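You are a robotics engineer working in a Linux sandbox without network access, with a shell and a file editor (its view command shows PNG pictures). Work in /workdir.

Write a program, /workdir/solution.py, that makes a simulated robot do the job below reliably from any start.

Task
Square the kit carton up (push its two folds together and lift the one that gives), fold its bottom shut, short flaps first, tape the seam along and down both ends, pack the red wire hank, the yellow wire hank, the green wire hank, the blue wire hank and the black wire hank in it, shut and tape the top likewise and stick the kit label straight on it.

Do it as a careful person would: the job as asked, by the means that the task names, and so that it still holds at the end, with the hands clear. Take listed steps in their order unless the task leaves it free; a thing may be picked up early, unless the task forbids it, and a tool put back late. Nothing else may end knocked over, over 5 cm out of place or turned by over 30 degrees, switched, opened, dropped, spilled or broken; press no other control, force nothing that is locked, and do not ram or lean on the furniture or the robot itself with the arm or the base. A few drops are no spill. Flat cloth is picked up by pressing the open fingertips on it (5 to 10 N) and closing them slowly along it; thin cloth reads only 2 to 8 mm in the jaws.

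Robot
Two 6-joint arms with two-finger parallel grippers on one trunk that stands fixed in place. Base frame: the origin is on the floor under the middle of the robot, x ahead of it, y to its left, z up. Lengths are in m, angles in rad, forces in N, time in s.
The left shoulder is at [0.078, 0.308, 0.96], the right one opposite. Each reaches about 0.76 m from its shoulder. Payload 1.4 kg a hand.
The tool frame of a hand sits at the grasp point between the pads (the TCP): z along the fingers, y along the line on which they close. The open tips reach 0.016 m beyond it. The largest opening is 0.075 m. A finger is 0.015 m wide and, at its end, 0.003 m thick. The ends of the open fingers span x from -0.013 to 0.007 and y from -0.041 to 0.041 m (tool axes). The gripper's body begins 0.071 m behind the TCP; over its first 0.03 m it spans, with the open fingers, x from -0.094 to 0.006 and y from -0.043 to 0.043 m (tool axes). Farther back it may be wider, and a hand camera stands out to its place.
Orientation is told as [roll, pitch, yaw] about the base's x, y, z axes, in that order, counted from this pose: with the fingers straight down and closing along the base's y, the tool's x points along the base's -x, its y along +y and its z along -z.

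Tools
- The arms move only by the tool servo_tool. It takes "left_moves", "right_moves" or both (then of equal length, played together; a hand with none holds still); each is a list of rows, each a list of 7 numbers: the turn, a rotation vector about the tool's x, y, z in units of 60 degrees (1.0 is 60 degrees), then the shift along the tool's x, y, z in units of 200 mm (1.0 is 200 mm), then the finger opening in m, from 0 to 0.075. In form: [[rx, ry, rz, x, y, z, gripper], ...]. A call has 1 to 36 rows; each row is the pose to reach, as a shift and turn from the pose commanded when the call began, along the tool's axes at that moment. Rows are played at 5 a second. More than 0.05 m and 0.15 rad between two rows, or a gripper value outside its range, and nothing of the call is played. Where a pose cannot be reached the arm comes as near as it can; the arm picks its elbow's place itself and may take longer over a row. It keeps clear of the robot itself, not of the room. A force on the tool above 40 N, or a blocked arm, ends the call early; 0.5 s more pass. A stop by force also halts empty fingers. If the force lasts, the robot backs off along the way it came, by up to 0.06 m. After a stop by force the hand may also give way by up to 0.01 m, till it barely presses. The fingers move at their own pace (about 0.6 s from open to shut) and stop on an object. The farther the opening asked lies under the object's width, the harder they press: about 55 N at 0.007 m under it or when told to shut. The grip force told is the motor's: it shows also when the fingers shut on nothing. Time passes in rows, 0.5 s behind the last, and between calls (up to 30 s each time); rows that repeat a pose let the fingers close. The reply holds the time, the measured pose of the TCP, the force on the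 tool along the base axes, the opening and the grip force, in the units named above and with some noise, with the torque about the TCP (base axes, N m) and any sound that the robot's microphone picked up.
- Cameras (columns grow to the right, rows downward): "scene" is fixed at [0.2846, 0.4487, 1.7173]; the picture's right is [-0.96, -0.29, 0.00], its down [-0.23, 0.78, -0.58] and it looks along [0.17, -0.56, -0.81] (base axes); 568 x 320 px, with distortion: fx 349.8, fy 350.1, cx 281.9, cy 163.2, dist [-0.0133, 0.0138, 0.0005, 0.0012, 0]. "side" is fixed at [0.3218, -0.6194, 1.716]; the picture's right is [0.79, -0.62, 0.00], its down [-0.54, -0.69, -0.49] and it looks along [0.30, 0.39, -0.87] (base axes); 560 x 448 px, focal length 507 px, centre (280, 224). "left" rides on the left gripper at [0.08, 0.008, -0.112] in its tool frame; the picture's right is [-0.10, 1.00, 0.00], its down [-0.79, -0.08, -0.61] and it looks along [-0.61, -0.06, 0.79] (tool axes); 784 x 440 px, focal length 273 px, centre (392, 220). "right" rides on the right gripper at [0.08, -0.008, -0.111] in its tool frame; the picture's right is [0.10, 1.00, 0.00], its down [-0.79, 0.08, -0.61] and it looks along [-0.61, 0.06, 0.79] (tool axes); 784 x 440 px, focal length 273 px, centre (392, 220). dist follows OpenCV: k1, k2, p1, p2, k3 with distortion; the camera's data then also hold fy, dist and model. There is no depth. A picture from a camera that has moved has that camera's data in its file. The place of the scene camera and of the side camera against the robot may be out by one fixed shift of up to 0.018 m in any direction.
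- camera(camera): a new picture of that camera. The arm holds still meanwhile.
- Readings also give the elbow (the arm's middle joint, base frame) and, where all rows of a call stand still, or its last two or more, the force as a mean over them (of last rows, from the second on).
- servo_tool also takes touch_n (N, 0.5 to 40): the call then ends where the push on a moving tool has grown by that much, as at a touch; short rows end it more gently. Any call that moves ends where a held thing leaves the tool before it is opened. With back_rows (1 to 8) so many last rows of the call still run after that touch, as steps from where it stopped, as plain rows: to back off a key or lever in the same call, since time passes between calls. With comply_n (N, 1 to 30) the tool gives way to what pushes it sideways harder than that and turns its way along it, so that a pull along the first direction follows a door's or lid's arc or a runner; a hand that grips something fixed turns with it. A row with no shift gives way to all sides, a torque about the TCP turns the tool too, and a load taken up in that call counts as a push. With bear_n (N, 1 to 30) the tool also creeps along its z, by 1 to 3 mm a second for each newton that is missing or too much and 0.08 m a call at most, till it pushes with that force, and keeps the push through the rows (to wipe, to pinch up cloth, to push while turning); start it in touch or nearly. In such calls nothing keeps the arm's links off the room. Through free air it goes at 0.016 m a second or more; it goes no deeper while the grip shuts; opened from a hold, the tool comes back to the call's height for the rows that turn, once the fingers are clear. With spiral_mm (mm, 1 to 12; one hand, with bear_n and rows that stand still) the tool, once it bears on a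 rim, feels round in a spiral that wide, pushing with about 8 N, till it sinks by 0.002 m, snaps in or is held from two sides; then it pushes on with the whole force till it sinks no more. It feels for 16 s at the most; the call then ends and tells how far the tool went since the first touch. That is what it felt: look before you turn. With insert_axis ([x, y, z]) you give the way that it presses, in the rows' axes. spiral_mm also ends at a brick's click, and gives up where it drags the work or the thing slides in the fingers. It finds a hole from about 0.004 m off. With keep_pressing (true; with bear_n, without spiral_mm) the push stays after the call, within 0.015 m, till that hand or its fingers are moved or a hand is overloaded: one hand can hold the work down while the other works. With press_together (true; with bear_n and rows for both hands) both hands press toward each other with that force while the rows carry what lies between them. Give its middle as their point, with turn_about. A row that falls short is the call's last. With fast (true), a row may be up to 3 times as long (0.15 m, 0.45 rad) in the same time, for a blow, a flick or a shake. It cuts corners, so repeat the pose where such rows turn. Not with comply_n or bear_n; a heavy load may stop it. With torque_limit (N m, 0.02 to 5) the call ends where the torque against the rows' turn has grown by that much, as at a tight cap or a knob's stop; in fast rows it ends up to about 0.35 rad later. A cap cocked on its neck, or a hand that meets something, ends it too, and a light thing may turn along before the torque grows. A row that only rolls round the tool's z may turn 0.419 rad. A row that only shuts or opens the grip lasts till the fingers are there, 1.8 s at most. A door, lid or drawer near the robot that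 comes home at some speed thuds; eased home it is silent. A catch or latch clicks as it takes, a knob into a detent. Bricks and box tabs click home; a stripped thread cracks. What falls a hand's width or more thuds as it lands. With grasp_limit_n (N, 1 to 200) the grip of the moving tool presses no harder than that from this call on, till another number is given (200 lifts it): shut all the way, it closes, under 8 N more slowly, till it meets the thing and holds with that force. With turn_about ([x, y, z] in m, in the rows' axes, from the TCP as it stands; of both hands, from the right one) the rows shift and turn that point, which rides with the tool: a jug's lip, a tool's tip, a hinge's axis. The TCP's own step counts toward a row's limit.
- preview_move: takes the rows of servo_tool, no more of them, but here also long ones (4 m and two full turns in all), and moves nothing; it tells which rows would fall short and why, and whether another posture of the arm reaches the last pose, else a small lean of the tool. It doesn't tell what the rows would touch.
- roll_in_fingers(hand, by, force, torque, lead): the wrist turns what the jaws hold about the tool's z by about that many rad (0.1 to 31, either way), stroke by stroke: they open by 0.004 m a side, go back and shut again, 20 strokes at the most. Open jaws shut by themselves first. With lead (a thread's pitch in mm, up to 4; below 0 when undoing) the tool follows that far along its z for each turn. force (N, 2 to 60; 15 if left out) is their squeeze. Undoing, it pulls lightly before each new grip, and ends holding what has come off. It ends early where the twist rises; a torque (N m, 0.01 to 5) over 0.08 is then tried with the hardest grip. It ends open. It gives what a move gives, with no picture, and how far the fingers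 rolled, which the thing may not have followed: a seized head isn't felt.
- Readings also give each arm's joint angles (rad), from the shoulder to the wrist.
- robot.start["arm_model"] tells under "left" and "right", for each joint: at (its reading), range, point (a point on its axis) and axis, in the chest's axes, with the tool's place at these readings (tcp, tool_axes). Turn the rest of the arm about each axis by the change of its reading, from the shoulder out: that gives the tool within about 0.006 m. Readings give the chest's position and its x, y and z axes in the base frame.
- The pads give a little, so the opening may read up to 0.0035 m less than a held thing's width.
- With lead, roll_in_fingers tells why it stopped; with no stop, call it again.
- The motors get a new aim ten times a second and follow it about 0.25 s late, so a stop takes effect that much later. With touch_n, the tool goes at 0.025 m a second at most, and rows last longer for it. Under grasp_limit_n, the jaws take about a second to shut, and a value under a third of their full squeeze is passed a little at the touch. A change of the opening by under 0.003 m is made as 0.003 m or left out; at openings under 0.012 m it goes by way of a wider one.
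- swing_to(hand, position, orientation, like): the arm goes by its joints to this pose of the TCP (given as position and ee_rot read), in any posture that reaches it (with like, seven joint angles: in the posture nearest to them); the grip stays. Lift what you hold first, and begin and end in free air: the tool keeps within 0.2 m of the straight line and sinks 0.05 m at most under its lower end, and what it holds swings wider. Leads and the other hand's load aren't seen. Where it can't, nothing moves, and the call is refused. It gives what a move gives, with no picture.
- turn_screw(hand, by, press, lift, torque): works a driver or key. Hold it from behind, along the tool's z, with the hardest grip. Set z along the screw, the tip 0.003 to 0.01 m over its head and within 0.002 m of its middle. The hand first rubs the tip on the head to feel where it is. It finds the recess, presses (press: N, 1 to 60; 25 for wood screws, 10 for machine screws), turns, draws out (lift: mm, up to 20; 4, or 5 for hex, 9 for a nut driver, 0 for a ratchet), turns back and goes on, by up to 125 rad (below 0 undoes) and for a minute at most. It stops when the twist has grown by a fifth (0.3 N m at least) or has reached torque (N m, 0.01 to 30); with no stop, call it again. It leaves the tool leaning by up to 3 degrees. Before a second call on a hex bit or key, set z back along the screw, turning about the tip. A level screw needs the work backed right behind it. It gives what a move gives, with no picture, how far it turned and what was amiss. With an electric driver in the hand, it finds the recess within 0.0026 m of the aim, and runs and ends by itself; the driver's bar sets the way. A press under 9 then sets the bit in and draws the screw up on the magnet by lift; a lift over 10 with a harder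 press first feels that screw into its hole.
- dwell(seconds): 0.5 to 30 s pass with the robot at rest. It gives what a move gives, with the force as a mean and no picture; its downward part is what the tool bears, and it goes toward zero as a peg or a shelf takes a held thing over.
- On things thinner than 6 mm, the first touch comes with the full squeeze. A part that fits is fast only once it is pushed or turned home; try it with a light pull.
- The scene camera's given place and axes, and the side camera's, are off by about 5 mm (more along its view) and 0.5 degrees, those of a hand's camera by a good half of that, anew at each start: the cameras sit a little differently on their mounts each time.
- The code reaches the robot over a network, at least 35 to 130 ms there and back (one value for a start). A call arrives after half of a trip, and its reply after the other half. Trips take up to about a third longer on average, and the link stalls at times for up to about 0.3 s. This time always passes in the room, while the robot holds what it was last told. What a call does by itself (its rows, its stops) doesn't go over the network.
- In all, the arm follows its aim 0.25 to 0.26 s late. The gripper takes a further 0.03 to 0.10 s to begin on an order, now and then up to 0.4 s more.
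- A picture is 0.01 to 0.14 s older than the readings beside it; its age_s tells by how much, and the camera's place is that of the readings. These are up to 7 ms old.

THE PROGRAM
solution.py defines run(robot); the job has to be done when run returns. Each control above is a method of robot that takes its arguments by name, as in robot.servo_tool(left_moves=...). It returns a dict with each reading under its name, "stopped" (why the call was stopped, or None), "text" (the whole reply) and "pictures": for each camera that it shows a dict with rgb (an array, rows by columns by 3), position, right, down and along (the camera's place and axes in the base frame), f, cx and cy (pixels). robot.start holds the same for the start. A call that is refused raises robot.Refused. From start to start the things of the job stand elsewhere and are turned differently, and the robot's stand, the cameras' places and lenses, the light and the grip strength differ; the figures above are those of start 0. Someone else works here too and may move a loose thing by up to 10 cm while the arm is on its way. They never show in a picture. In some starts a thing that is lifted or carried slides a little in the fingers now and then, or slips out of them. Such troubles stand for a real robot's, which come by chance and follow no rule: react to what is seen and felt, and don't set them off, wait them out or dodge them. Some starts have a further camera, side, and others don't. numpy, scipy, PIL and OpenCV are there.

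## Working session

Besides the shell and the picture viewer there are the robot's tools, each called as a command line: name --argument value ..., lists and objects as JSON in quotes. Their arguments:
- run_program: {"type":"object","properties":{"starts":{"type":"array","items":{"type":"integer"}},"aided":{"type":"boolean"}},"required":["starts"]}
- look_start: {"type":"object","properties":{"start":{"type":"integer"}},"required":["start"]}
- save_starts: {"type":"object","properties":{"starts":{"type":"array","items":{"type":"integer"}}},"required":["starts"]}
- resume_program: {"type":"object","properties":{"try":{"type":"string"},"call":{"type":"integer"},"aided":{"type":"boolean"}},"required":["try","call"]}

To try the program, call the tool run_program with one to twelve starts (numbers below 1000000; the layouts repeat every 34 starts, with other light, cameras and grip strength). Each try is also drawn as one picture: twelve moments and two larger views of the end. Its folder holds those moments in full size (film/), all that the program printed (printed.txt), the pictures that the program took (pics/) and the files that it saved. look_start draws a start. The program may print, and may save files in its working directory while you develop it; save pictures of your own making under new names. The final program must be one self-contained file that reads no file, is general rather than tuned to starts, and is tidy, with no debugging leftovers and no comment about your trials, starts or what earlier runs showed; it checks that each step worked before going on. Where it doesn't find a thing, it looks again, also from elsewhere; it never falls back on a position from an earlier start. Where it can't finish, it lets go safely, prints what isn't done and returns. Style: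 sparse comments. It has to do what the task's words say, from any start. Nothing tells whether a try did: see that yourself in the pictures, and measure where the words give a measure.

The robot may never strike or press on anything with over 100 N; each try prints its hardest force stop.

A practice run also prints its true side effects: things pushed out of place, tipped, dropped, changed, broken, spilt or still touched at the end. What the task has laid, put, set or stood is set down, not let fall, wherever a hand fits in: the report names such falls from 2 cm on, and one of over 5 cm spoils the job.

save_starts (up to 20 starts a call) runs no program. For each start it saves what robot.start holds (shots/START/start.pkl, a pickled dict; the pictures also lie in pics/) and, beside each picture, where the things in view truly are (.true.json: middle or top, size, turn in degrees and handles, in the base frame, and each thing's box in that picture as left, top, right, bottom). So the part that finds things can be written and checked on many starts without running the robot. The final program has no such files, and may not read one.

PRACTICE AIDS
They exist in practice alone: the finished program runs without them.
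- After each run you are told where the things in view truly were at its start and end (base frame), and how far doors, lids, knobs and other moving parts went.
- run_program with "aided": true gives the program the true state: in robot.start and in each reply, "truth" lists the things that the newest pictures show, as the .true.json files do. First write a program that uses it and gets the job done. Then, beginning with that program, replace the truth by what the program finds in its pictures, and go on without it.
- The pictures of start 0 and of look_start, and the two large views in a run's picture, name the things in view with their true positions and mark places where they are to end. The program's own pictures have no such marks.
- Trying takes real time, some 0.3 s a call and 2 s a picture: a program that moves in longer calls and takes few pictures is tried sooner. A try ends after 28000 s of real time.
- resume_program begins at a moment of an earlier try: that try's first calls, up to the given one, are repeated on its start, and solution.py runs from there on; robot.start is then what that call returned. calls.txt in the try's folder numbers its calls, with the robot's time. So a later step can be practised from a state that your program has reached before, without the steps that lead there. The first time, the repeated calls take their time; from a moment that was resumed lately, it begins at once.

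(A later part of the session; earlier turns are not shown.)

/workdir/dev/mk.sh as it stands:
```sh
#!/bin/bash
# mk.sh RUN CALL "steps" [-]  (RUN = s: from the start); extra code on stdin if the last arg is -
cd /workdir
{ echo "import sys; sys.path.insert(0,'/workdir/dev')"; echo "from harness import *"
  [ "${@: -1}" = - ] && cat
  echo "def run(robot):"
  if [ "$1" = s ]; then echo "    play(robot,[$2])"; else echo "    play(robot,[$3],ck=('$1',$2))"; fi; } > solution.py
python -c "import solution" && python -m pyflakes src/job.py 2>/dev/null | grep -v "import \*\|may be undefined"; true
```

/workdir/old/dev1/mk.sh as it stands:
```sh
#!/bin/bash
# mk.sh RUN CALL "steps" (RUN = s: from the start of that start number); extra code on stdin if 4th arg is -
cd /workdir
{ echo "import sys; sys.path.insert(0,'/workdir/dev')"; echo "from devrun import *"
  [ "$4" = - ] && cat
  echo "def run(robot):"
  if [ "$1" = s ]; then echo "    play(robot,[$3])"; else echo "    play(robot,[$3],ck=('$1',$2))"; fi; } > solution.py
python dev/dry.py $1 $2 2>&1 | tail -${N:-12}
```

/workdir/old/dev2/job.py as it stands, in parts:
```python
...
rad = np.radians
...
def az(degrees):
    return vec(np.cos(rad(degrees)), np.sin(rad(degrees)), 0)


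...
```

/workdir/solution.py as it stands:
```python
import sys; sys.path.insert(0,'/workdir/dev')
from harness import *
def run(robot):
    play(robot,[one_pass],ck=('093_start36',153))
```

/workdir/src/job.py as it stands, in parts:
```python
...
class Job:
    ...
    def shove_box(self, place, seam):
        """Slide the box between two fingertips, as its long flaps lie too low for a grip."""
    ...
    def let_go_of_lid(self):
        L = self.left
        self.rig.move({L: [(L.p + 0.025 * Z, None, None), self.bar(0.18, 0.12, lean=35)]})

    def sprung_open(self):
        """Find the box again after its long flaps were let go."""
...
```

```bash
cd /workdir; dev/mk.sh 093_start44 177 "'fold_long',off,'fold_long','seal'" - <<'E'
def off(job):
    job.let_go_of_lid(); job.sprung_open()
    job.shove_box(job.spot+vec(-.025,.02,0),az(rad(18)))
E
```

```text
(no output)
```

resume_program --try "093_start44" --call 177 --aided true

```text
start 44: the program ran to its end; ended at 457 s after 141 calls; force stops 0; side effects: none; picture: runs/097_start44/film.png
truly, at the start (base frame, m): kit carton middle [0.334, -0.246, 0.742], turned -5.0 degrees; wire hank middle [0.324, -0.028, 0.753], turned 53.0 degrees; kit carton inside top [0.331, -0.286, 0.813], turned -5.0 degrees; wire hank middle [0.289, 0.094, 0.753], turned 92.0 degrees; wire hank middle [0.431, 0.225, 0.753], turned 66.0 degrees; wire hank middle [0.425, -0.06, 0.753], turned -174.0 degrees; wire hank middle [0.523, 0.05, 0.753], turned -174.0 degrees; kit label middle [0.508, -0.068, 0.815], turned -99.0 degrees; kit carton left wall middle [0.304, -0.244, 0.748], turned to 2.0 degrees (shut 90.0, open 0.0); kit carton left bottom flap middle [0.298, -0.321, 0.748], turned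 to 0.0 degrees (shut 90.0, open 0.0); kit carton left top flap middle [0.31, -0.167, 0.748], turned to 0.0 degrees (shut 90.0, open 0.0); kit carton front bottom flap middle [0.327, -0.328, 0.742], turned to 0.0 degrees (shut 90.0, open 0.0); kit carton front top flap middle [0.341, -0.165, 0.742], turned to 0.0 degrees (shut 90.0, open 0.0); tote middle [0.418, 0.597, 0.782], turned -90.0 degrees; kit carton back wall middle [0.473, -0.258, 0.751], turned to 178.0 degrees (shut 90.0, open 0.0); kit carton back bottom flap middle [0.467, -0.339, 0.751], turned to 0.0 degrees (shut 90.0, open 0.0)
truly, at the end (base frame, m): kit carton middle [0.485, -0.152, 0.856], turned 168.0 degrees; wire hank middle [0.366, 0.033, 0.753], turned 63.0 degrees; kit carton inside top [0.47, -0.222, 0.896], turned 168.0 degrees; wire hank middle [0.289, 0.094, 0.753], turned 92.0 degrees; wire hank middle [0.431, 0.225, 0.753], turned 66.0 degrees; wire hank middle [0.441, 0.109, 0.753], turned 174.0 degrees; wire hank middle [0.523, 0.05, 0.753], turned -174.0 degrees; kit label middle [0.508, -0.068, 0.815], turned -99.0 degrees; kit carton front bottom flap middle [0.478, -0.187, 0.902], turned to 90.2 degrees (shut 90.0, open 0.0); kit carton left bottom flap middle [0.537, -0.238, 0.897], turned to 92.3 degrees (shut 90.0, open 0.0); kit carton back bottom flap middle [0.468, -0.259, 0.902], turned to 90.3 degrees (shut 90.0, open 0.0); kit carton left wall middle [0.573, -0.245, 0.856], turned to 92.5 degrees (shut 90.0, open 0.0); kit carton right bottom flap middle [0.409, -0.207, 0.897], turned to 92.6 degrees (shut 90.0, open 0.0); kit carton back wall middle [0.461, -0.294, 0.856], turned to 87.5 degrees (shut 90.0, open 0.0); kit carton right wall middle [0.374, -0.201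, 0.856], turned to 92.5 degrees (shut 90.0, open 0.0); kit carton front top flap middle [0.485, -0.152, 0.775], turned to 0.4 degrees (shut 90.0, open 0.0)
truly, parts that move: kit carton left wall turns from 90 (shut) to 0 (open) degrees: 2 at the start, 2 to 135 on the way, 92.5 at the end; kit carton left bottom flap turns from 90 (shut) to 0 (open) degrees: 0 at the start, 0 to 155.4 on the way, 92.3 at the end; kit carton left top flap turns from 90 (shut) to 0 (open) degrees: 0 at the start, 0 to 0.5 on the way, 0.1 at the end; kit carton front bottom flap turns from 90 (shut) to 0 (open) degrees: 0 at the start, -1.8 to 90.5 on the way, 90.2 at the end; kit carton front top flap turns from 90 (shut) to 0 (open) degrees: 0 at the start, -1.5 to 2 on the way, 0.4 at the end; kit carton back wall turns from 90 (shut) to 0 (open) degrees: 178 at the start, 45 to 178 on the way, 87.5 at the end; kit carton back bottom flap turns from 90 (shut) to 0 (open) degrees: 0 at the start, -21.8 to 90.6 on the way, 90.3 at the end; kit carton back top flap turns from 90 (shut) to 0 (open) degrees: 0 at the start, -2.7 to 3.6 on the way, 1.6 at the end
```

```bash
cd /workdir; python dev/sum.py 097; grep -v " cam " runs/097_start44/log.txt | cut -c1-190 | grep -n "==\|shove\|Carton\|tail\|cover\|roller" | head -70
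```

```text
097_start44: fold_long [4x s98 m23]@212 off [3x s91 m13]@232 fold_long [4x s96 m27]@266 seal G60 [.   .09] {cover 1.0} [1x s141 m13]@318 t 457 

1:== fold_long
3:Carton inverted [ 0.322 -0.142] [-93.  88.  86.  -1.  85.  -7.] 198 [0.01 0.1 ]
11:Carton inverted [ 0.478 -0.222] [-12.  88.  93.  -7.  84.  -1.] 138 [0.01 0.07]
13:Carton inverted [ 0.479 -0.224] [-12.  88.  93.  -5.  83.  -5.] 141 [0.02 0.11]
24:Carton inverted [ 0.475 -0.222] [-14.  92.  90.  92.  90.  88.] 98 [0.04 0.23]
26:== off
29:Carton inverted [ 0.475 -0.22 ] [167.  92.  90.  48.  90.  48.] 117 [0.12 0.09]
31:Carton inverted [ 0.473 -0.219] [166.  91.  90.  49.  90.  53.] 91 [0.07 0.11]
32:#224 t320.4 shove_box:475  L[0.484 -0.111 0.865] F[-13. 9. 0.] o0.0 e[-7 6 -19][2 3 0] R[0.436 -0.316 0.88 ] F[-1. -2. 3.] o0.0 e[-3 2 -4][0 1 0]
33:#225 t321.6 shove_box:476  L[0.494 -0.116 0.882] F[1. 2. -4.] o0.0 e[3 0 -2][0 0 0] R[0.441 -0.318 0.883] F[-0. -1. -5.] o0.0 e[1 0 -1][0 0 0]
34:#226 t322.7 shove_box:476  L[0.492 -0.115 0.886] F[12. -7. -2.] o0.0 e[1 1 2][0 0 0]
35:#227 t327.1 shove_box:477  L[0.435 -0.118 0.885] F[11. -4. -3.] o0.0 e[13 4 1][0 -2 2] R[0.467 -0.288 0.884] F[-12. -3. -0.] o0.0 e[-6 -6 0][-1 2 -1]  | C[0.467, -0.133, 0.856] yaw177.0 tilt
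36:#228 t330.2 shove_box:478  L[0.402 -0.066 0.995] F[-1. -2. -5.] o0.0 e[-1 -1 0][0 0 0] R[0.492 -0.341 0.994] F[-0. 1. -4.] o0.0 e[0 -1 0][0 0 0]  | C[0.466, -0.132, 0.856] yaw175.0 tilt90
37:Carton inverted [ 0.465 -0.205] [176.  91.  90.  50.  90.  56.] 126 [0.05 0.13]
39:== fold_long
41:Carton inverted [ 0.464 -0.205] [175.  92.  90.  50.  90.  54.] 106 [0.02 0.09]
42:#238 t335.8 shove_box:475  L[0.465 -0.099 0.877] F[2. 2. 4.] o0.0 e[0 1 -8][1 1 0] R[0.442 -0.305 0.881] F[-0. -1. 3.] o0.0 e[-4 2 -3][0 1 0]
43:#239 t336.9 shove_box:476  L[0.466 -0.1 0.876] F[13. -8. -2.] o0.0 e[1 1 -8][0 1 0] R[0.448 -0.307 0.884] F[-2. -0. -4.] o0.0 e[2 0 0][0 0 0]
44:#240 t337.9 shove_box:476  L[0.464 -0.098 0.886] F[10. -4. -3.] o0.0 e[-1 2 1][0 0 0]
45:#241 t341.2 shove_box:477  L[0.501 -0.139 0.89 ] F[-8. 10. 1.] o0.0 e[9 -2 5][0 -2 1] R[0.45 -0.299 0.882] F[7. -8. -1.] o0.0 e[-3 1 -2][0 1 0]  | C[0.505, -0.152, 0.867] yaw161.0 tilt95
46:#242 t344.2 shove_box:478  L[0.506 -0.079 1. ] F[3. -3. -2.] o0.0 e[1 -1 5][0 -1 0] R[0.441 -0.359 0.994] F[0. 1. -4.] o0.0 e[1 -1 0][0 0 0]  | C[0.496, -0.149, 0.856] yaw165.0 tilt90
47:Carton inverted [ 0.483 -0.221] [165.  91.  90.  50.  90.  54.] 107 [0.02 0.1 ]
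49:Carton inverted [ 0.481 -0.22 ] [166.  92.  90.  48.  90.  52.] 96 [0.01 0.17]
61:Carton inverted [ 0.48  -0.223] [167.  92.  90.  91.  90.  92.] 130 [0.04 0.27]
63:== seal
80:roller [ 0.106  0.001 -0.061]
82:roller [ 0.108  0.005 -0.027]
84:roller [0.096 0.001 0.016]
86:roller [ 0.063 -0.002 -0.   ]
88:roller [ 0.035  0.001 -0.001]
92:roller [ 0.001  0.001 -0.001]
94:roller [-0.039  0.002 -0.001]
96:roller [-0.084  0.003 -0.004]
98:roller [-0.139  0.002 -0.009]
101:roller [-0.114  0.    -0.033]
103:roller [-0.113  0.    -0.053]
105:roller [-0.113 -0.    -0.074]
107:roller [-0.114 -0.004 -0.07 ]
118:Carton inverted [ 0.473 -0.223] [168.  92.  90.  87.  90.  86.] 141 [0.13 0.12]
119:cover 1.0
120:tail 0.29133075
123:tail 0.18441856
```

```bash
cd /workdir; cp -r src src_098; dev/mk.sh s "*ALL"
```

```text
(no output)
```

run_program --starts '[68,69,70,71,72,73,74,75,76,77,78,79]' --aided true

```text
start 68: the program ran to its end; ended at 634 s after 459 calls; force stops 0; side effects: kit carton back bottom is still touched; kit carton front bottom is still touched; picture: runs/098_start68/film.png
truly, at the start (base frame, m): kit carton middle [0.487, -0.304, 0.742], turned -66.0 degrees; wire hank middle [0.512, 0.037, 0.753], turned -13.0 degrees; kit carton inside top [0.451, -0.32, 0.813], turned -66.0 degrees; wire hank middle [0.521, 0.194, 0.753], turned -65.0 degrees; wire hank middle [0.437, 0.031, 0.753], turned -93.0 degrees; wire hank middle [0.429, -0.08, 0.753], turned 142.0 degrees; wire hank middle [0.656, 0.089, 0.753], turned 46.0 degrees; kit label middle [0.631, -0.057, 0.815], turned -72.0 degrees; kit carton left bottom flap middle [0.404, -0.309, 0.748], turned to 0.0 degrees (shut 90.0, open 0.0); kit carton left wall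 middle [0.474, -0.277, 0.748], turned to 2.0 degrees (shut 90.0, open 0.0); kit carton front bottom flap middle [0.413, -0.338, 0.742], turned to 0.0 degrees (shut 90.0, open 0.0); tote middle [0.568, 0.547, 0.782], turned -90.0 degrees; kit carton left top flap middle [0.545, -0.245, 0.748], turned to 0.0 degrees (shut 90.0, open 0.0); kit carton front top flap middle [0.561, -0.271, 0.742], turned to 0.0 degrees (shut 90.0, open 0.0); kit carton back bottom flap middle [0.47, -0.465, 0.751], turned to 0.0 degrees (shut 90.0, open 0.0); kit carton back wall middle [0.544, -0.432, 0.751], turned to 178.0 degrees (shut 90.0, open 0.0)
truly, at the end (base frame, m): kit carton middle [0.47, -0.096, 0.856], turned 176.0 degrees; wire hank middle [0.394, 0.161, 0.753], turned -20.0 degrees; kit carton inside top [0.465, -0.167, 0.896], turned 176.0 degrees; wire hank middle [0.521, 0.194, 0.753], turned -65.0 degrees; wire hank middle [0.393, 0.053, 0.753], turned -125.0 degrees; wire hank middle [0.525, 0.051, 0.753], turned -153.0 degrees; wire hank middle [0.467, 0.099, 0.753], turned -15.0 degrees; kit label middle [0.631, -0.057, 0.815], turned -72.0 degrees; kit carton right bottom flap middle [0.396, -0.164, 0.897], turned to 91.1 degrees (shut 90.0, open 0.0); kit carton right wall middle [0.36, -0.16, 0.856], turned to 87.2 degrees (shut 90.0, open 0.0); kit carton back bottom flap middle [0.456, -0.203, 0.904], turned to 87.6 degrees (shut 90.0, open 0.0); kit carton front bottom flap middle [0.468, -0.131, 0.907], turned to 82.8 degrees (shut 90.0, open 0.0); kit carton back wall middle [0.454, -0.238, 0.856], turned to 92.8 degrees (shut 90.0, open 0.0); kit carton left bottom flap middle [0.528, -0.17, 0.896], turned to 93.3 degrees (shut 90.0, open 0.0); kit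 carton right top flap middle [0.36, -0.16, 0.779], turned to -0.0 degrees (shut 90.0, open 0.0); kit carton back top flap middle [0.454, -0.238, 0.775], turned to 0.2 degrees (shut 90.0, open 0.0)
truly, parts that move: kit carton left bottom flap turns from 90 (shut) to 0 (open) degrees: 0 at the start, 0 to 158 on the way, 93.3 at the end; kit carton left wall turns from 90 (shut) to 0 (open) degrees: 2 at the start, 2 to 97.1 on the way, 87.2 at the end; kit carton front bottom flap turns from 90 (shut) to 0 (open) degrees: 0 at the start, -1.6 to 90.4 on the way, 82.8 at the end; kit carton left top flap turns from 90 (shut) to 0 (open) degrees: 0 at the start, 0 to 0 on the way, 0 at the end; kit carton front top flap turns from 90 (shut) to 0 (open) degrees: 0 at the start, 0 to 3.4 on the way, 1.2 at the end; kit carton back bottom flap turns from 90 (shut) to 0 (open) degrees: 0 at the start, -22 to 90.6 on the way, 87.6 at the end; kit carton back wall turns from 90 (shut) to 0 (open) degrees: 178 at the start, 45 to 178 on the way, 92.8 at the end; kit carton back top flap turns from 90 (shut) to 0 (open) degrees: 0 at the start, -0.6 to 1.4 on the way, 0.2 at the end
FAILED Failed('the tape does not lie as it should')

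start 69: the program ran to its end; ended at 610 s after 421 calls; force stops 0; side effects: kit carton back bottom is still touched; picture: runs/098_start69/film.png
truly, at the start (base frame, m): wire hank middle [0.359, 0.211, 0.753], turned -12.0 degrees; kit carton inside top [0.506, -0.068, 0.813], turned -173.0 degrees; wire hank middle [0.456, 0.174, 0.753], turned 29.0 degrees; wire hank middle [0.366, 0.363, 0.753], turned 41.0 degrees; wire hank middle [0.465, 0.083, 0.753], turned -2.0 degrees; wire hank middle [0.455, 0.261, 0.753], turned 154.0 degrees; kit label middle [0.561, 0.173, 0.815], turned -90.0 degrees; kit carton right bottom flap middle [0.332, -0.052, 0.744], turned to -0.0 degrees (shut 90.0, open 0.0); kit carton back bottom flap middle [0.362, -0.044, 0.751], turned to 0.0 degrees (shut 90.0, open 0.0); kit carton right wall middle [0.342, -0.129, 0.744], turned to 2.0 degrees (shut 90.0, open 0.0); kit carton back wall middle [0.372, -0.125, 0.751], turned to 178.0 degrees (shut 90.0, open 0.0); kit carton right top flap middle [0.352, -0.205, 0.744], turned to -0.0 degrees (shut 90.0, open 0.0); kit carton back top flap middle [0.382, -0.205, 0.751], turned to 0.0 degrees (shut 90.0, open 0.0); label feeder middle [0.599, 0.173, 0.777], turned -90.0 degrees; kit carton front bottom flap middle [0.501, -0.027, 0.742], turned to 0.0 degrees (shut 90.0, open 0.0); kit carton left bottom flap middle [0.531, -0.027, 0.748], turned to 0.0 degrees (shut 90.0, open 0.0)
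truly, at the end (base frame, m): kit carton middle [0.473, -0.062, 0.856], turned -179.0 degrees; wire hank middle [0.359, 0.211, 0.753], turned -12.0 degrees; kit carton inside top [0.474, -0.134, 0.896], turned -179.0 degrees; wire hank middle [0.456, 0.174, 0.753], turned 29.0 degrees; wire hank middle [0.465, 0.083, 0.753], turned -2.0 degrees; wire hank middle [0.455, 0.261, 0.753], turned 154.0 degrees; kit label middle [0.561, 0.173, 0.815], turned -90.0 degrees; kit carton right bottom flap middle [0.41, -0.134, 0.898], turned to 91.1 degrees (shut 90.0, open 0.0); kit carton right wall middle [0.375, -0.136, 0.856], turned to 91.9 degrees (shut 90.0, open 0.0); kit carton back bottom flap middle [0.48, -0.17, 0.902], turned to 90.2 degrees (shut 90.0, open 0.0); kit carton front bottom flap middle [0.473, -0.098, 0.902], turned to 89.9 degrees (shut 90.0, open 0.0); kit carton back wall middle [0.48, -0.205, 0.856], turned to 88.1 degrees (shut 90.0, open 0.0); kit carton left bottom flap middle [0.543, -0.134, 0.896], turned to 93.5 degrees (shut 90.0, open 0.0); kit carton right top flap middle [0.375, -0.135, 0.779], turned to 0.1 degrees (shut 90.0, open 0.0); kit carton back top flap middle [0.48, -0.205, 0.775], turned to 1.2 degrees (shut 90.0, open 0.0); kit carton front top flap middle [0.473, -0.062, 0.775], turned to 0.3 degrees (shut 90.0, open 0.0)
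truly, parts that move: kit carton right bottom flap turns from 90 (shut) to 0 (open) degrees: -0 at the start, -0 to 154.5 on the way, 91.1 at the end; kit carton back bottom flap turns from 90 (shut) to 0 (open) degrees: 0 at the start, -23 to 90.6 on the way, 90.2 at the end; kit carton right wall turns from 90 (shut) to 0 (open) degrees: 2 at the start, 2 to 135 on the way, 91.9 at the end; kit carton back wall turns from 90 (shut) to 0 (open) degrees: 178 at the start, 45 to 178 on the way, 88.1 at the end; kit carton right top flap turns from 90 (shut) to 0 (open) degrees: -0 at the start, -0 to 0.1 on the way, 0.1 at the end; kit carton back top flap turns from 90 (shut) to 0 (open) degrees: 0 at the start, -0.8 to 3.3 on the way, 1.2 at the end; kit carton front bottom flap turns from 90 (shut) to 0 (open) degrees: 0 at the start, -3.4 to 90.4 on the way, 89.9 at the end; kit carton left bottom flap turns from 90 (shut) to 0 (open) degrees: 0 at the start, 0 to 158.7 on the way, 93.5 at the end
FAILED Failed('the tape does not lie as it should')

start 70: the program ran to its end; ended at 961 s after 689 calls; force stops 0; side effects: kit carton front top is still touched; picture: runs/098_start70/film.png
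truly, at the start (base frame, m): kit carton middle [0.487, -0.207, 0.742], turned -104.0 degrees; wire hank middle [0.39, 0.002, 0.753], turned -91.0 degrees; kit carton inside top [0.448, -0.198, 0.813], turned -104.0 degrees; wire hank middle [0.41, 0.098, 0.753], turned -86.0 degrees; wire hank middle [0.482, 0.223, 0.753], turned 19.0 degrees; wire hank middle [0.514, 0.056, 0.753], turned 88.0 degrees; wire hank middle [0.358, 0.187, 0.753], turned -45.0 degrees; kit label middle [0.622, 0.119, 0.815], turned -83.0 degrees; kit carton left bottom flap middle [0.419, -0.159, 0.748], turned to 0.0 degrees (shut 90.0, open 0.0); kit carton front bottom flap middle [0.408, -0.187, 0.742], turned to 0.0 degrees (shut 90.0, open 0.0); kit carton left wall middle [0.494, -0.178, 0.748], turned to 2.0 degrees (shut 90.0, open 0.0); kit carton back bottom flap middle [0.374, -0.323, 0.751], turned to 0.0 degrees (shut 90.0, open 0.0); kit carton right bottom flap middle [0.37, -0.353, 0.744], turned to -0.0 degrees (shut 90.0, open 0.0); kit carton back wall middle [0.453, -0.343, 0.751], turned to 178.0 degrees (shut 90.0, open 0.0); kit carton left top flap middle [0.569, -0.197, 0.748], turned to 0.0 degrees (shut 90.0, open 0.0); kit carton right wall middle [0.445, -0.372, 0.744], turned to 2.0 degrees (shut 90.0, open 0.0)
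truly, at the end (base frame, m): kit carton middle [0.448, -0.053, 0.787], turned 7.0 degrees; kit label middle [0.622, 0.119, 0.815], turned -83.0 degrees; kit carton left top flap middle [0.388, -0.134, 0.827], turned to 93.6 degrees (shut 90.0, open 0.0); kit carton left wall middle [0.353, -0.137, 0.787], turned to 92.6 degrees (shut 90.0, open 0.0); kit carton back top flap middle [0.457, -0.177, 0.863], turned to 33.2 degrees (shut 90.0, open 0.0); kit carton front top flap middle [0.453, -0.088, 0.836], turned to 85.2 degrees (shut 90.0, open 0.0); kit carton back wall middle [0.459, -0.197, 0.788], turned to 87.4 degrees (shut 90.0, open 0.0); kit carton right top flap middle [0.519, -0.115, 0.827], turned to 94.0 degrees (shut 90.0, open 0.0); kit carton right bottom flap middle [0.519, -0.115, 0.746], turned to 89.7 degrees (shut 90.0, open 0.0); kit carton right wall middle [0.555, -0.113, 0.788], turned to 92.6 degrees (shut 90.0, open 0.0); label feeder middle [0.659, 0.124, 0.777], turned -83.0 degrees; red tape gun middle [0.56, -0.503, 0.769], turned -10.0 degrees
truly, parts that move: kit carton left bottom flap turns from 90 (shut) to 0 (open) degrees: 0 at the start, 0 to 159.8 on the way, 89.7 at the end; kit carton front bottom flap turns from 90 (shut) to 0 (open) degrees: 0 at the start, -2 to 90.4 on the way, 90 at the end; kit carton left wall turns from 90 (shut) to 0 (open) degrees: 2 at the start, 2 to 99.8 on the way, 92.6 at the end; kit carton back bottom flap turns from 90 (shut) to 0 (open) degrees: 0 at the start, -21.9 to 90.6 on the way, 90 at the end; kit carton right bottom flap turns from 90 (shut) to 0 (open) degrees: -0 at the start, -0 to 152.7 on the way, 89.7 at the end; kit carton back wall turns from 90 (shut) to 0 (open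) degrees: 178 at the start, 45 to 178 on the way, 87.4 at the end; kit carton left top flap turns from 90 (shut) to 0 (open) degrees: 0 at the start, 0 to 155 on the way, 93.6 at the end; kit carton right wall turns from 90 (shut) to 0 (open) degrees: 2 at the start, 2 to 135 on the way, 92.6 at the end
FAILED Failed('the tape does not lie as it should')

start 71: the program ran to its end; ended at 802 s after 555 calls; force stops 0; side effects: none; picture: runs/098_start71/film.png
truly, at the start (base frame, m): kit carton middle [0.485, -0.277, 0.742], turned -57.0 degrees; wire hank middle [0.402, -0.073, 0.753], turned -22.0 degrees; kit carton inside top [0.452, -0.298, 0.813], turned -57.0 degrees; wire hank middle [0.43, 0.107, 0.753], turned -36.0 degrees; wire hank middle [0.642, 0.151, 0.753], turned 54.0 degrees; wire hank middle [0.525, 0.229, 0.753], turned 86.0 degrees; wire hank middle [0.505, 0.007, 0.753], turned 0.0 degrees; kit label middle [0.631, -0.012, 0.815], turned -65.0 degrees; kit carton left bottom flap middle [0.404, -0.294, 0.748], turned to 0.0 degrees (shut 90.0, open 0.0); kit carton left wall middle [0.469, -0.252, 0.748], turned to 2.0 degrees (shut 90.0, open 0.0); kit carton front bottom flap middle [0.417, -0.321, 0.742], turned to 0.0 degrees (shut 90.0, open 0.0); kit carton left top flap middle [0.533, -0.209, 0.748], turned to 0.0 degrees (shut 90.0, open 0.0); kit carton front top flap middle [0.553, -0.232, 0.742], turned to 0.0 degrees (shut 90.0, open 0.0); kit carton back bottom flap middle [0.494, -0.438, 0.751], turned to 0.0 degrees (shut 90.0, open 0.0); tote middle [0.568, 0.597, 0.782], turned -90.0 degrees; kit carton back wall middle [0.562, -0.394, 0.751], turned to 178.0 degrees (shut 90.0, open 0.0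)
truly, at the end (base frame, m): kit carton middle [0.44, -0.077, 0.787], turned 16.0 degrees; kit label middle [0.463, -0.179, 0.835], turned -74.0 degrees; kit carton left top flap middle [0.394, -0.167, 0.829], turned to 89.9 degrees (shut 90.0, open 0.0); kit carton left wall middle [0.36, -0.176, 0.787], turned to 92.5 degrees (shut 90.0, open 0.0); kit carton back top flap middle [0.465, -0.182, 0.833], turned to 90.2 degrees (shut 90.0, open 0.0); kit carton back wall middle [0.475, -0.217, 0.787], turned to 87.5 degrees (shut 90.0, open 0.0); kit carton front top flap middle [0.45, -0.111, 0.833], turned to 90.0 degrees (shut 90.0, open 0.0); kit carton right top flap middle [0.521, -0.127, 0.828], turned to 92.7 degrees (shut 90.0, open 0.0); kit carton right wall middle [0.555, -0.118, 0.787], turned to 92.5 degrees (shut 90.0, open 0.0)
truly, parts that move: kit carton left bottom flap turns from 90 (shut) to 0 (open) degrees: 0 at the start, 0 to 154 on the way, 89.9 at the end; kit carton left wall turns from 90 (shut) to 0 (open) degrees: 2 at the start, 2 to 101.7 on the way, 92.5 at the end; kit carton front bottom flap turns from 90 (shut) to 0 (open) degrees: 0 at the start, -1.5 to 90.4 on the way, 90 at the end; kit carton left top flap turns from 90 (shut) to 0 (open) degrees: 0 at the start, 0 to 147.7 on the way, 89.9 at the end; kit carton front top flap turns from 90 (shut) to 0 (open) degrees: 0 at the start, -0.8 to 90.4 on the way, 90 at the end; kit carton back bottom flap turns from 90 (shut) to 0 (open) degrees: 0 at the start, -20.5 to 90.5 on the way, 90 at the end; kit carton back wall turns from 90 (shut) to 0 (open) degrees: 178 at the start, 45 to 178 on the way, 87.5 at the end; kit carton back top flap turns from 90 (shut) to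 0 (open) degrees: 0 at the start, -2 to 90.4 on the way, 90.2 at the end

start 72: the program ran to its end; ended at 774 s after 528 calls; force stops 0; side effects: none; picture: runs/098_start72/film.png
truly, at the start (base frame, m): kit carton middle [0.462, -0.29, 0.742], turned -45.0 degrees; wire hank middle [0.407, -0.079, 0.753], turned 27.0 degrees; kit carton inside top [0.434, -0.318, 0.813], turned -45.0 degrees; wire hank middle [0.444, 0.227, 0.753], turned -97.0 degrees; wire hank middle [0.391, 0.09, 0.753], turned -174.0 degrees; wire hank middle [0.501, -0.073, 0.753], turned 118.0 degrees; wire hank middle [0.58, 0.136, 0.753], turned -47.0 degrees; kit label middle [0.623, -0.007, 0.815], turned -92.0 degrees; kit carton left wall middle [0.441, -0.269, 0.748], turned to 2.0 degrees (shut 90.0, open 0.0); kit carton left bottom flap middle [0.386, -0.324, 0.748], turned to 0.0 degrees (shut 90.0, open 0.0); kit carton front bottom flap middle [0.405, -0.348, 0.742], turned to 0.0 degrees (shut 90.0, open 0.0); kit carton left top flap middle [0.496, -0.214, 0.748], turned to 0.0 degrees (shut 90.0, open 0.0); tote middle [0.518, 0.597, 0.782], turned -90.0 degrees; kit carton front top flap middle [0.52, -0.233, 0.742], turned to 0.0 degrees (shut 90.0, open 0.0); kit carton back wall middle [0.561, -0.389, 0.751], turned to 178.0 degrees (shut 90.0, open 0.0); kit carton back bottom flap middle [0.504, -0.447, 0.751], turned to 0.0 degrees (shut 90.0, open 0.0)
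truly, at the end (base frame, m): kit carton middle [0.427, -0.081, 0.787], turned 9.0 degrees; kit label middle [0.44, -0.186, 0.835], turned -81.0 degrees; kit carton left top flap middle [0.371, -0.163, 0.828], turned to 91.8 degrees (shut 90.0, open 0.0); kit carton back top flap middle [0.441, -0.188, 0.833], turned to 90.3 degrees (shut 90.0, open 0.0); kit carton left wall middle [0.336, -0.168, 0.787], turned to 90.7 degrees (shut 90.0, open 0.0); kit carton back wall middle [0.446, -0.224, 0.787], turned to 89.3 degrees (shut 90.0, open 0.0); kit carton front top flap middle [0.432, -0.117, 0.833], turned to 90.1 degrees (shut 90.0, open 0.0); kit carton right top flap middle [0.502, -0.142, 0.827], turned to 93.4 degrees (shut 90.0, open 0.0); kit carton right wall middle [0.537, -0.137, 0.787], turned to 90.7 degrees (shut 90.0, open 0.0); tote middle [0.518, 0.597, 0.782], turned -90.0 degrees
truly, parts that move: kit carton left wall turns from 90 (shut) to 0 (open) degrees: 2 at the start, 2 to 94.1 on the way, 90.7 at the end; kit carton left bottom flap turns from 90 (shut) to 0 (open) degrees: 0 at the start, 0 to 159 on the way, 89.7 at the end; kit carton front bottom flap turns from 90 (shut) to 0 (open) degrees: 0 at the start, 0 to 90.5 on the way, 90 at the end; kit carton left top flap turns from 90 (shut) to 0 (open) degrees: 0 at the start, 0 to 155.1 on the way, 91.8 at the end; kit carton front top flap turns from 90 (shut) to 0 (open) degrees: 0 at the start, -0.3 to 90.5 on the way, 90.1 at the end; kit carton back wall turns from 90 (shut) to 0 (open) degrees: 178 at the start, 45 to 178 on the way, 89.3 at the end; kit carton back bottom flap turns from 90 (shut) to 0 (open) degrees: 0 at the start, -20.1 to 90.6 on the way, 90 at the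 end; kit carton back top flap turns from 90 (shut) to 0 (open) degrees: 0 at the start, -1.4 to 90.6 on the way, 90.3 at the end

start 73: the program ran to its end; ended at 1153 s after 854 calls; force stops 0; side effects: kit carton back top is still touched; kit carton front top is still touched; picture: runs/098_start73/film.png
truly, at the start (base frame, m): kit carton middle [0.473, -0.216, 0.742], turned 4.0 degrees; wire hank middle [0.325, -0.068, 0.753], turned 101.0 degrees; kit carton inside top [0.476, -0.256, 0.813], turned 4.0 degrees; wire hank middle [0.473, 0.167, 0.753], turned -79.0 degrees; wire hank middle [0.382, 0.076, 0.753], turned -159.0 degrees; wire hank middle [0.496, -0.003, 0.753], turned -133.0 degrees; wire hank middle [0.333, 0.187, 0.753], turned 129.0 degrees; kit label middle [0.587, 0.063, 0.815], turned -98.0 degrees; kit carton left top flap middle [0.438, -0.141, 0.748], turned to 0.0 degrees (shut 90.0, open 0.0); kit carton left wall middle [0.443, -0.218, 0.748], turned to 2.0 degrees (shut 90.0, open 0.0); kit carton front top flap middle [0.468, -0.135, 0.742], turned to 0.0 degrees (shut 90.0, open 0.0); kit carton left bottom flap middle [0.448, -0.296, 0.748], turned to 0.0 degrees (shut 90.0, open 0.0); label feeder middle [0.624, 0.057, 0.777], turned -98.0 degrees; kit carton front bottom flap middle [0.478, -0.298, 0.742], turned to 0.0 degrees (shut 90.0, open 0.0); kit carton back top flap middle [0.608, -0.126, 0.751], turned to 0.0 degrees (shut 90.0, open 0.0); kit carton back wall middle [0.613, -0.208, 0.751], turned to 178.0 degrees (shut 90.0, open 0.0)
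truly, at the end (base frame, m): kit carton middle [0.45, -0.071, 0.787], turned 10.0 degrees; kit label middle [0.587, 0.063, 0.815], turned -98.0 degrees; kit carton left top flap middle [0.395, -0.154, 0.828], turned to 91.4 degrees (shut 90.0, open 0.0); kit carton back top flap middle [0.465, -0.179, 0.838], turned to 82.2 degrees (shut 90.0, open 0.0); kit carton front top flap middle [0.455, -0.106, 0.84], turned to 79.2 degrees (shut 90.0, open 0.0); kit carton left wall middle [0.36, -0.159, 0.787], turned to 91.1 degrees (shut 90.0, open 0.0); kit carton back wall middle [0.471, -0.214, 0.787], turned to 88.9 degrees (shut 90.0, open 0.0); kit carton right top flap middle [0.525, -0.131, 0.83], turned to 89.1 degrees (shut 90.0, open 0.0); kit carton right bottom flap middle [0.525, -0.131, 0.745], turned to 89.7 degrees (shut 90.0, open 0.0); kit carton right wall middle [0.561, -0.126, 0.787], turned to 91.1 degrees (shut 90.0, open 0.0); label feeder middle [0.624, 0.057, 0.777], turned -98.0 degrees; red tape gun middle [0.473, -0.525, 0.769], turned 27.0 degrees; carton leaflet middle [0.851, -0.147, 0.873], turned -89.0 degrees
truly, parts that move: kit carton left top flap turns from 90 (shut) to 0 (open) degrees: 0 at the start, 0 to 154.5 on the way, 91.4 at the end; kit carton left wall turns from 90 (shut) to 0 (open) degrees: 2 at the start, 2 to 99.3 on the way, 91.1 at the end; kit carton front top flap turns from 90 (shut) to 0 (open) degrees: 0 at the start, -1 to 90.4 on the way, 79.2 at the end; kit carton left bottom flap turns from 90 (shut) to 0 (open) degrees: 0 at the start, 0 to 159.2 on the way, 89.7 at the end; kit carton front bottom flap turns from 90 (shut) to 0 (open) degrees: 0 at the start, -2.6 to 90.5 on the way, 90 at the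 end; kit carton back top flap turns from 90 (shut) to 0 (open) degrees: 0 at the start, -2.2 to 90.4 on the way, 82.2 at the end; kit carton back wall turns from 90 (shut) to 0 (open) degrees: 178 at the start, 45 to 178 on the way, 88.9 at the end; kit carton back bottom flap turns from 90 (shut) to 0 (open) degrees: 0 at the start, -22.9 to 90.7 on the way, 90 at the end
FAILED Failed('the tape does not lie as it should')

start 74: the program ran to its end; ended at 792 s after 559 calls; force stops 0; side effects: none; picture: runs/098_start74/film.png
truly, at the start (base frame, m): kit carton middle [0.512, -0.183, 0.742], turned -99.0 degrees; wire hank middle [0.515, 0.116, 0.753], turned -81.0 degrees; kit carton inside top [0.473, -0.177, 0.813], turned -99.0 degrees; wire hank middle [0.416, 0.112, 0.753], turned -105.0 degrees; wire hank middle [0.377, 0.285, 0.753], turned 23.0 degrees; wire hank middle [0.512, 0.019, 0.753], turned -29.0 degrees; wire hank middle [0.349, -0.069, 0.753], turned 39.0 degrees; kit label middle [0.627, 0.03, 0.815], turned -65.0 degrees; kit carton front bottom flap middle [0.432, -0.171, 0.742], turned to 0.0 degrees (shut 90.0, open 0.0); kit carton left bottom flap middle [0.44, -0.142, 0.748], turned to 0.0 degrees (shut 90.0, open 0.0); kit carton back bottom flap middle [0.41, -0.309, 0.751], turned to 0.0 degrees (shut 90.0, open 0.0); kit carton right bottom flap middle [0.41, -0.339, 0.744], turned to -0.0 degrees (shut 90.0, open 0.0); kit carton left wall middle [0.517, -0.153, 0.748], turned to 2.0 degrees (shut 90.0, open 0.0); kit carton back wall middle [0.491, -0.321, 0.751], turned to 178.0 degrees (shut 90.0, open 0.0); kit carton right wall middle [0.486, -0.351, 0.744], turned to 2.0 degrees (shut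 90.0, open 0.0); kit carton left top flap middle [0.593, -0.165, 0.748], turned to 0.0 degrees (shut 90.0, open 0.0)
truly, at the end (base frame, m): kit carton middle [0.421, -0.222, 0.787], turned -175.0 degrees; kit label middle [0.419, -0.185, 0.835], turned -84.0 degrees; kit carton right top flap middle [0.351, -0.157, 0.828], turned to 92.1 degrees (shut 90.0, open 0.0); kit carton front top flap middle [0.418, -0.186, 0.833], turned to 90.4 degrees (shut 90.0, open 0.0); kit carton right wall middle [0.315, -0.159, 0.787], turned to 91.7 degrees (shut 90.0, open 0.0); kit carton back top flap middle [0.416, -0.114, 0.833], turned to 90.2 degrees (shut 90.0, open 0.0); kit carton left top flap middle [0.483, -0.143, 0.829], turned to 90.4 degrees (shut 90.0, open 0.0); kit carton back wall middle [0.412, -0.078, 0.787], turned to 88.3 degrees (shut 90.0, open 0.0); kit carton left wall middle [0.518, -0.141, 0.787], turned to 91.7 degrees (shut 90.0, open 0.0)
truly, parts that move: kit carton front bottom flap turns from 90 (shut) to 0 (open) degrees: 0 at the start, -0.7 to 90.4 on the way, 90.2 at the end; kit carton left bottom flap turns from 90 (shut) to 0 (open) degrees: 0 at the start, 0 to 155 on the way, 89.8 at the end; kit carton back bottom flap turns from 90 (shut) to 0 (open) degrees: 0 at the start, -21.3 to 90.5 on the way, 90 at the end; kit carton right bottom flap turns from 90 (shut) to 0 (open) degrees: -0 at the start, -0 to 155.1 on the way, 89.7 at the end; kit carton left wall turns from 90 (shut) to 0 (open) degrees: 2 at the start, 2 to 101 on the way, 91.7 at the end; kit carton back wall turns from 90 (shut) to 0 (open) degrees: 178 at the start, 45 to 178 on the way, 88.3 at the end; kit carton right wall turns from 90 (shut) to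 0 (open) degrees: 2 at the start, 2 to 135 on the way, 91.7 at the end; kit carton left top flap turns from 90 (shut) to 0 (open) degrees: 0 at the start, 0 to 149.9 on the way, 90.4 at the end

start 75: the program ran to its end; ended at 1052 s after 704 calls; force stops 1, the hardest at 40 N; side effects: none; picture: runs/098_start75/film.png
truly, at the start (base frame, m): kit carton middle [0.431, -0.15, 0.742], turned -88.0 degrees; wire hank middle [0.631, 0.073, 0.753], turned -67.0 degrees; kit carton inside top [0.391, -0.151, 0.813], turned -88.0 degrees; wire hank middle [0.365, 0.142, 0.753], turned 63.0 degrees; wire hank middle [0.417, 0.228, 0.753], turned 92.0 degrees; wire hank middle [0.385, 0.046, 0.753], turned 164.0 degrees; wire hank middle [0.515, 0.112, 0.753], turned -99.0 degrees; kit label middle [0.54, 0.245, 0.815], turned -77.0 degrees; kit carton left bottom flap middle [0.353, -0.123, 0.748], turned to 0.0 degrees (shut 90.0, open 0.0); kit carton front bottom flap middle [0.35, -0.153, 0.742], turned to 0.0 degrees (shut 90.0, open 0.0); kit carton left wall middle [0.43, -0.12, 0.748], turned to 2.0 degrees (shut 90.0, open 0.0); kit carton left top flap middle [0.507, -0.117, 0.748], turned to 0.0 degrees (shut 90.0, open 0.0); kit carton back bottom flap middle [0.355, -0.293, 0.751], turned to 0.0 degrees (shut 90.0, open 0.0); kit carton front top flap middle [0.512, -0.147, 0.742], turned to 0.0 degrees (shut 90.0, open 0.0); kit carton back wall middle [0.436, -0.29, 0.751], turned to 178.0 degrees (shut 90.0, open 0.0); kit carton right bottom flap middle [0.36, -0.323, 0.744], turned to -0.0 degrees (shut 90.0, open 0.0)
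truly, at the end (base frame, m): kit carton middle [0.446, -0.057, 0.787], turned 13.0 degrees; kit label middle [0.466, -0.159, 0.835], turned -77.0 degrees; kit carton left top flap middle [0.396, -0.142, 0.829], turned to 89.8 degrees (shut 90.0, open 0.0); kit carton left wall middle [0.361, -0.149, 0.787], turned to 90.9 degrees (shut 90.0, open 0.0); kit carton back top flap middle [0.467, -0.162, 0.833], turned to 90.1 degrees (shut 90.0, open 0.0); kit carton back wall middle [0.475, -0.197, 0.787], turned to 89.1 degrees (shut 90.0, open 0.0); kit carton front top flap middle [0.454, -0.091, 0.833], turned to 89.9 degrees (shut 90.0, open 0.0); kit carton right top flap middle [0.525, -0.112, 0.827], turned to 93.8 degrees (shut 90.0, open 0.0); label feeder middle [0.577, 0.254, 0.777], turned -77.0 degrees; kit carton right wall middle [0.56, -0.105, 0.787], turned to 90.9 degrees (shut 90.0, open 0.0); red tape gun middle [0.573, -0.512, 0.769], turned 3.0 degrees
truly, parts that move: kit carton left bottom flap turns from 90 (shut) to 0 (open) degrees: 0 at the start, 0 to 156.1 on the way, 89.9 at the end; kit carton front bottom flap turns from 90 (shut) to 0 (open) degrees: 0 at the start, 0 to 90.4 on the way, 90 at the end; kit carton left wall turns from 90 (shut) to 0 (open) degrees: 2 at the start, 2 to 102.1 on the way, 90.9 at the end; kit carton left top flap turns from 90 (shut) to 0 (open) degrees: 0 at the start, 0 to 149.4 on the way, 89.8 at the end; kit carton back bottom flap turns from 90 (shut) to 0 (open) degrees: 0 at the start, -18.6 to 90.5 on the way, 90 at the end; kit carton front top flap turns from 90 (shut) to 0 (open) degrees: 0 at the start, -1.2 to 90.6 on the way, 89.9 at the end; kit carton back wall turns from 90 (shut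) to 0 (open) degrees: 178 at the start, 45 to 178 on the way, 89.1 at the end; kit carton right bottom flap turns from 90 (shut) to 0 (open) degrees: -0 at the start, -0 to 151.2 on the way, 89.7 at the end

start 76: the program ran to its end; ended at 794 s after 547 calls; force stops 0; side effects: none; picture: runs/098_start76/film.png
truly, at the start (base frame, m): kit carton middle [0.395, -0.232, 0.742], turned -93.0 degrees; wire hank middle [0.335, -0.067, 0.753], turned 79.0 degrees; kit carton inside top [0.355, -0.23, 0.813], turned -93.0 degrees; wire hank middle [0.478, -0.025, 0.753], turned -72.0 degrees; wire hank middle [0.342, 0.157, 0.753], turned 16.0 degrees; wire hank middle [0.506, 0.178, 0.753], turned -42.0 degrees; wire hank middle [0.327, 0.05, 0.753], turned 0.0 degrees; kit label middle [0.583, 0.037, 0.815], turned -115.0 degrees; kit carton left bottom flap middle [0.319, -0.198, 0.748], turned to 0.0 degrees (shut 90.0, open 0.0); kit carton front bottom flap middle [0.314, -0.228, 0.742], turned to 0.0 degrees (shut 90.0, open 0.0); kit carton left wall middle [0.397, -0.202, 0.748], turned to 2.0 degrees (shut 90.0, open 0.0); kit carton left top flap middle [0.474, -0.207, 0.748], turned to 0.0 degrees (shut 90.0, open 0.0); kit carton back bottom flap middle [0.305, -0.367, 0.751], turned to 0.0 degrees (shut 90.0, open 0.0); kit carton front top flap middle [0.476, -0.237, 0.742], turned to 0.0 degrees (shut 90.0, open 0.0); kit carton back wall middle [0.386, -0.372, 0.751], turned to 178.0 degrees (shut 90.0, open 0.0); kit carton back top flap middle [0.468, -0.377, 0.751], turned to 0.0 degrees (shut 90.0, open 0.0)
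truly, at the end (base frame, m): kit carton middle [0.464, -0.079, 0.787], turned 17.0 degrees; kit label middle [0.493, -0.182, 0.835], turned -71.0 degrees; kit carton left top flap middle [0.42, -0.17, 0.829], turned to 90.9 degrees (shut 90.0, open 0.0); kit carton left wall middle [0.385, -0.179, 0.787], turned to 92.5 degrees (shut 90.0, open 0.0); kit carton back top flap middle [0.49, -0.184, 0.833], turned to 90.2 degrees (shut 90.0, open 0.0); kit carton back wall middle [0.5, -0.218, 0.787], turned to 87.5 degrees (shut 90.0, open 0.0); kit carton front top flap middle [0.475, -0.113, 0.833], turned to 90.3 degrees (shut 90.0, open 0.0); kit carton right top flap middle [0.545, -0.128, 0.827], turned to 93.3 degrees (shut 90.0, open 0.0); kit carton right wall middle [0.58, -0.119, 0.787], turned to 92.5 degrees (shut 90.0, open 0.0); tote middle [0.468, 0.597, 0.782], turned -90.0 degrees; red tape gun middle [0.531, -0.564, 0.769], turned 5.0 degrees
truly, parts that move: kit carton left bottom flap turns from 90 (shut) to 0 (open) degrees: 0 at the start, 0 to 156.4 on the way, 89.9 at the end; kit carton front bottom flap turns from 90 (shut) to 0 (open) degrees: 0 at the start, 0 to 90.4 on the way, 90 at the end; kit carton left wall turns from 90 (shut) to 0 (open) degrees: 2 at the start, 2 to 99.7 on the way, 92.5 at the end; kit carton left top flap turns from 90 (shut) to 0 (open) degrees: 0 at the start, 0 to 153.6 on the way, 90.9 at the end; kit carton back bottom flap turns from 90 (shut) to 0 (open) degrees: 0 at the start, -23.5 to 90.5 on the way, 90 at the end; kit carton front top flap turns from 90 (shut) to 0 (open) degrees: 0 at the start, -1.6 to 90.4 on the way, 90.3 at the end; kit carton back wall turns from 90 (shut) to 0 (open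) degrees: 178 at the start, 45 to 178 on the way, 87.5 at the end; kit carton back top flap turns from 90 (shut) to 0 (open) degrees: 0 at the start, -1.2 to 90.4 on the way, 90.2 at the end

start 77: the program ran to its end; ended at 789 s after 537 calls; force stops 0; side effects: none; picture: runs/098_start77/film.png
truly, at the start (base frame, m): kit carton middle [0.485, -0.114, 0.742], turned -86.0 degrees; wire hank middle [0.388, 0.039, 0.753], turned 70.0 degrees; kit carton inside top [0.446, -0.116, 0.813], turned -86.0 degrees; wire hank middle [0.381, 0.135, 0.753], turned -161.0 degrees; wire hank middle [0.443, 0.31, 0.753], turned -176.0 degrees; wire hank middle [0.486, 0.184, 0.753], turned -25.0 degrees; wire hank middle [0.549, 0.293, 0.753], turned 98.0 degrees; kit label middle [0.596, 0.096, 0.815], turned -114.0 degrees; kit carton left bottom flap middle [0.406, -0.089, 0.748], turned to 0.0 degrees (shut 90.0, open 0.0); kit carton front bottom flap middle [0.404, -0.119, 0.742], turned to 0.0 degrees (shut 90.0, open 0.0); kit carton back bottom flap middle [0.413, -0.259, 0.751], turned to 0.0 degrees (shut 90.0, open 0.0); kit carton left wall middle [0.483, -0.084, 0.748], turned to 2.0 degrees (shut 90.0, open 0.0); kit carton back wall middle [0.494, -0.254, 0.751], turned to 178.0 degrees (shut 90.0, open 0.0); kit carton left top flap middle [0.561, -0.079, 0.748], turned to 0.0 degrees (shut 90.0, open 0.0); kit carton front top flap middle [0.567, -0.109, 0.742], turned to 0.0 degrees (shut 90.0, open 0.0); kit carton back top flap middle [0.575, -0.248, 0.751], turned to 0.0 degrees (shut 90.0, open 0.0)
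truly, at the end (base frame, m): kit carton middle [0.427, -0.069, 0.787], turned 16.0 degrees; kit label middle [0.439, -0.109, 0.835], turned -76.0 degrees; kit carton left top flap middle [0.384, -0.156, 0.828], turned to 91.2 degrees (shut 90.0, open 0.0); kit carton left wall middle [0.35, -0.166, 0.787], turned to 89.6 degrees (shut 90.0, open 0.0); kit carton back top flap middle [0.458, -0.173, 0.833], turned to 90.2 degrees (shut 90.0, open 0.0); kit carton back wall middle [0.468, -0.207, 0.787], turned to 90.4 degrees (shut 90.0, open 0.0); kit carton front top flap middle [0.437, -0.103, 0.833], turned to 90.3 degrees (shut 90.0, open 0.0); kit carton right top flap middle [0.511, -0.12, 0.827], turned to 93.3 degrees (shut 90.0, open 0.0); kit carton right wall middle [0.546, -0.11, 0.787], turned to 89.6 degrees (shut 90.0, open 0.0); red tape gun middle [0.508, -0.534, 0.786], turned 10.0 degrees
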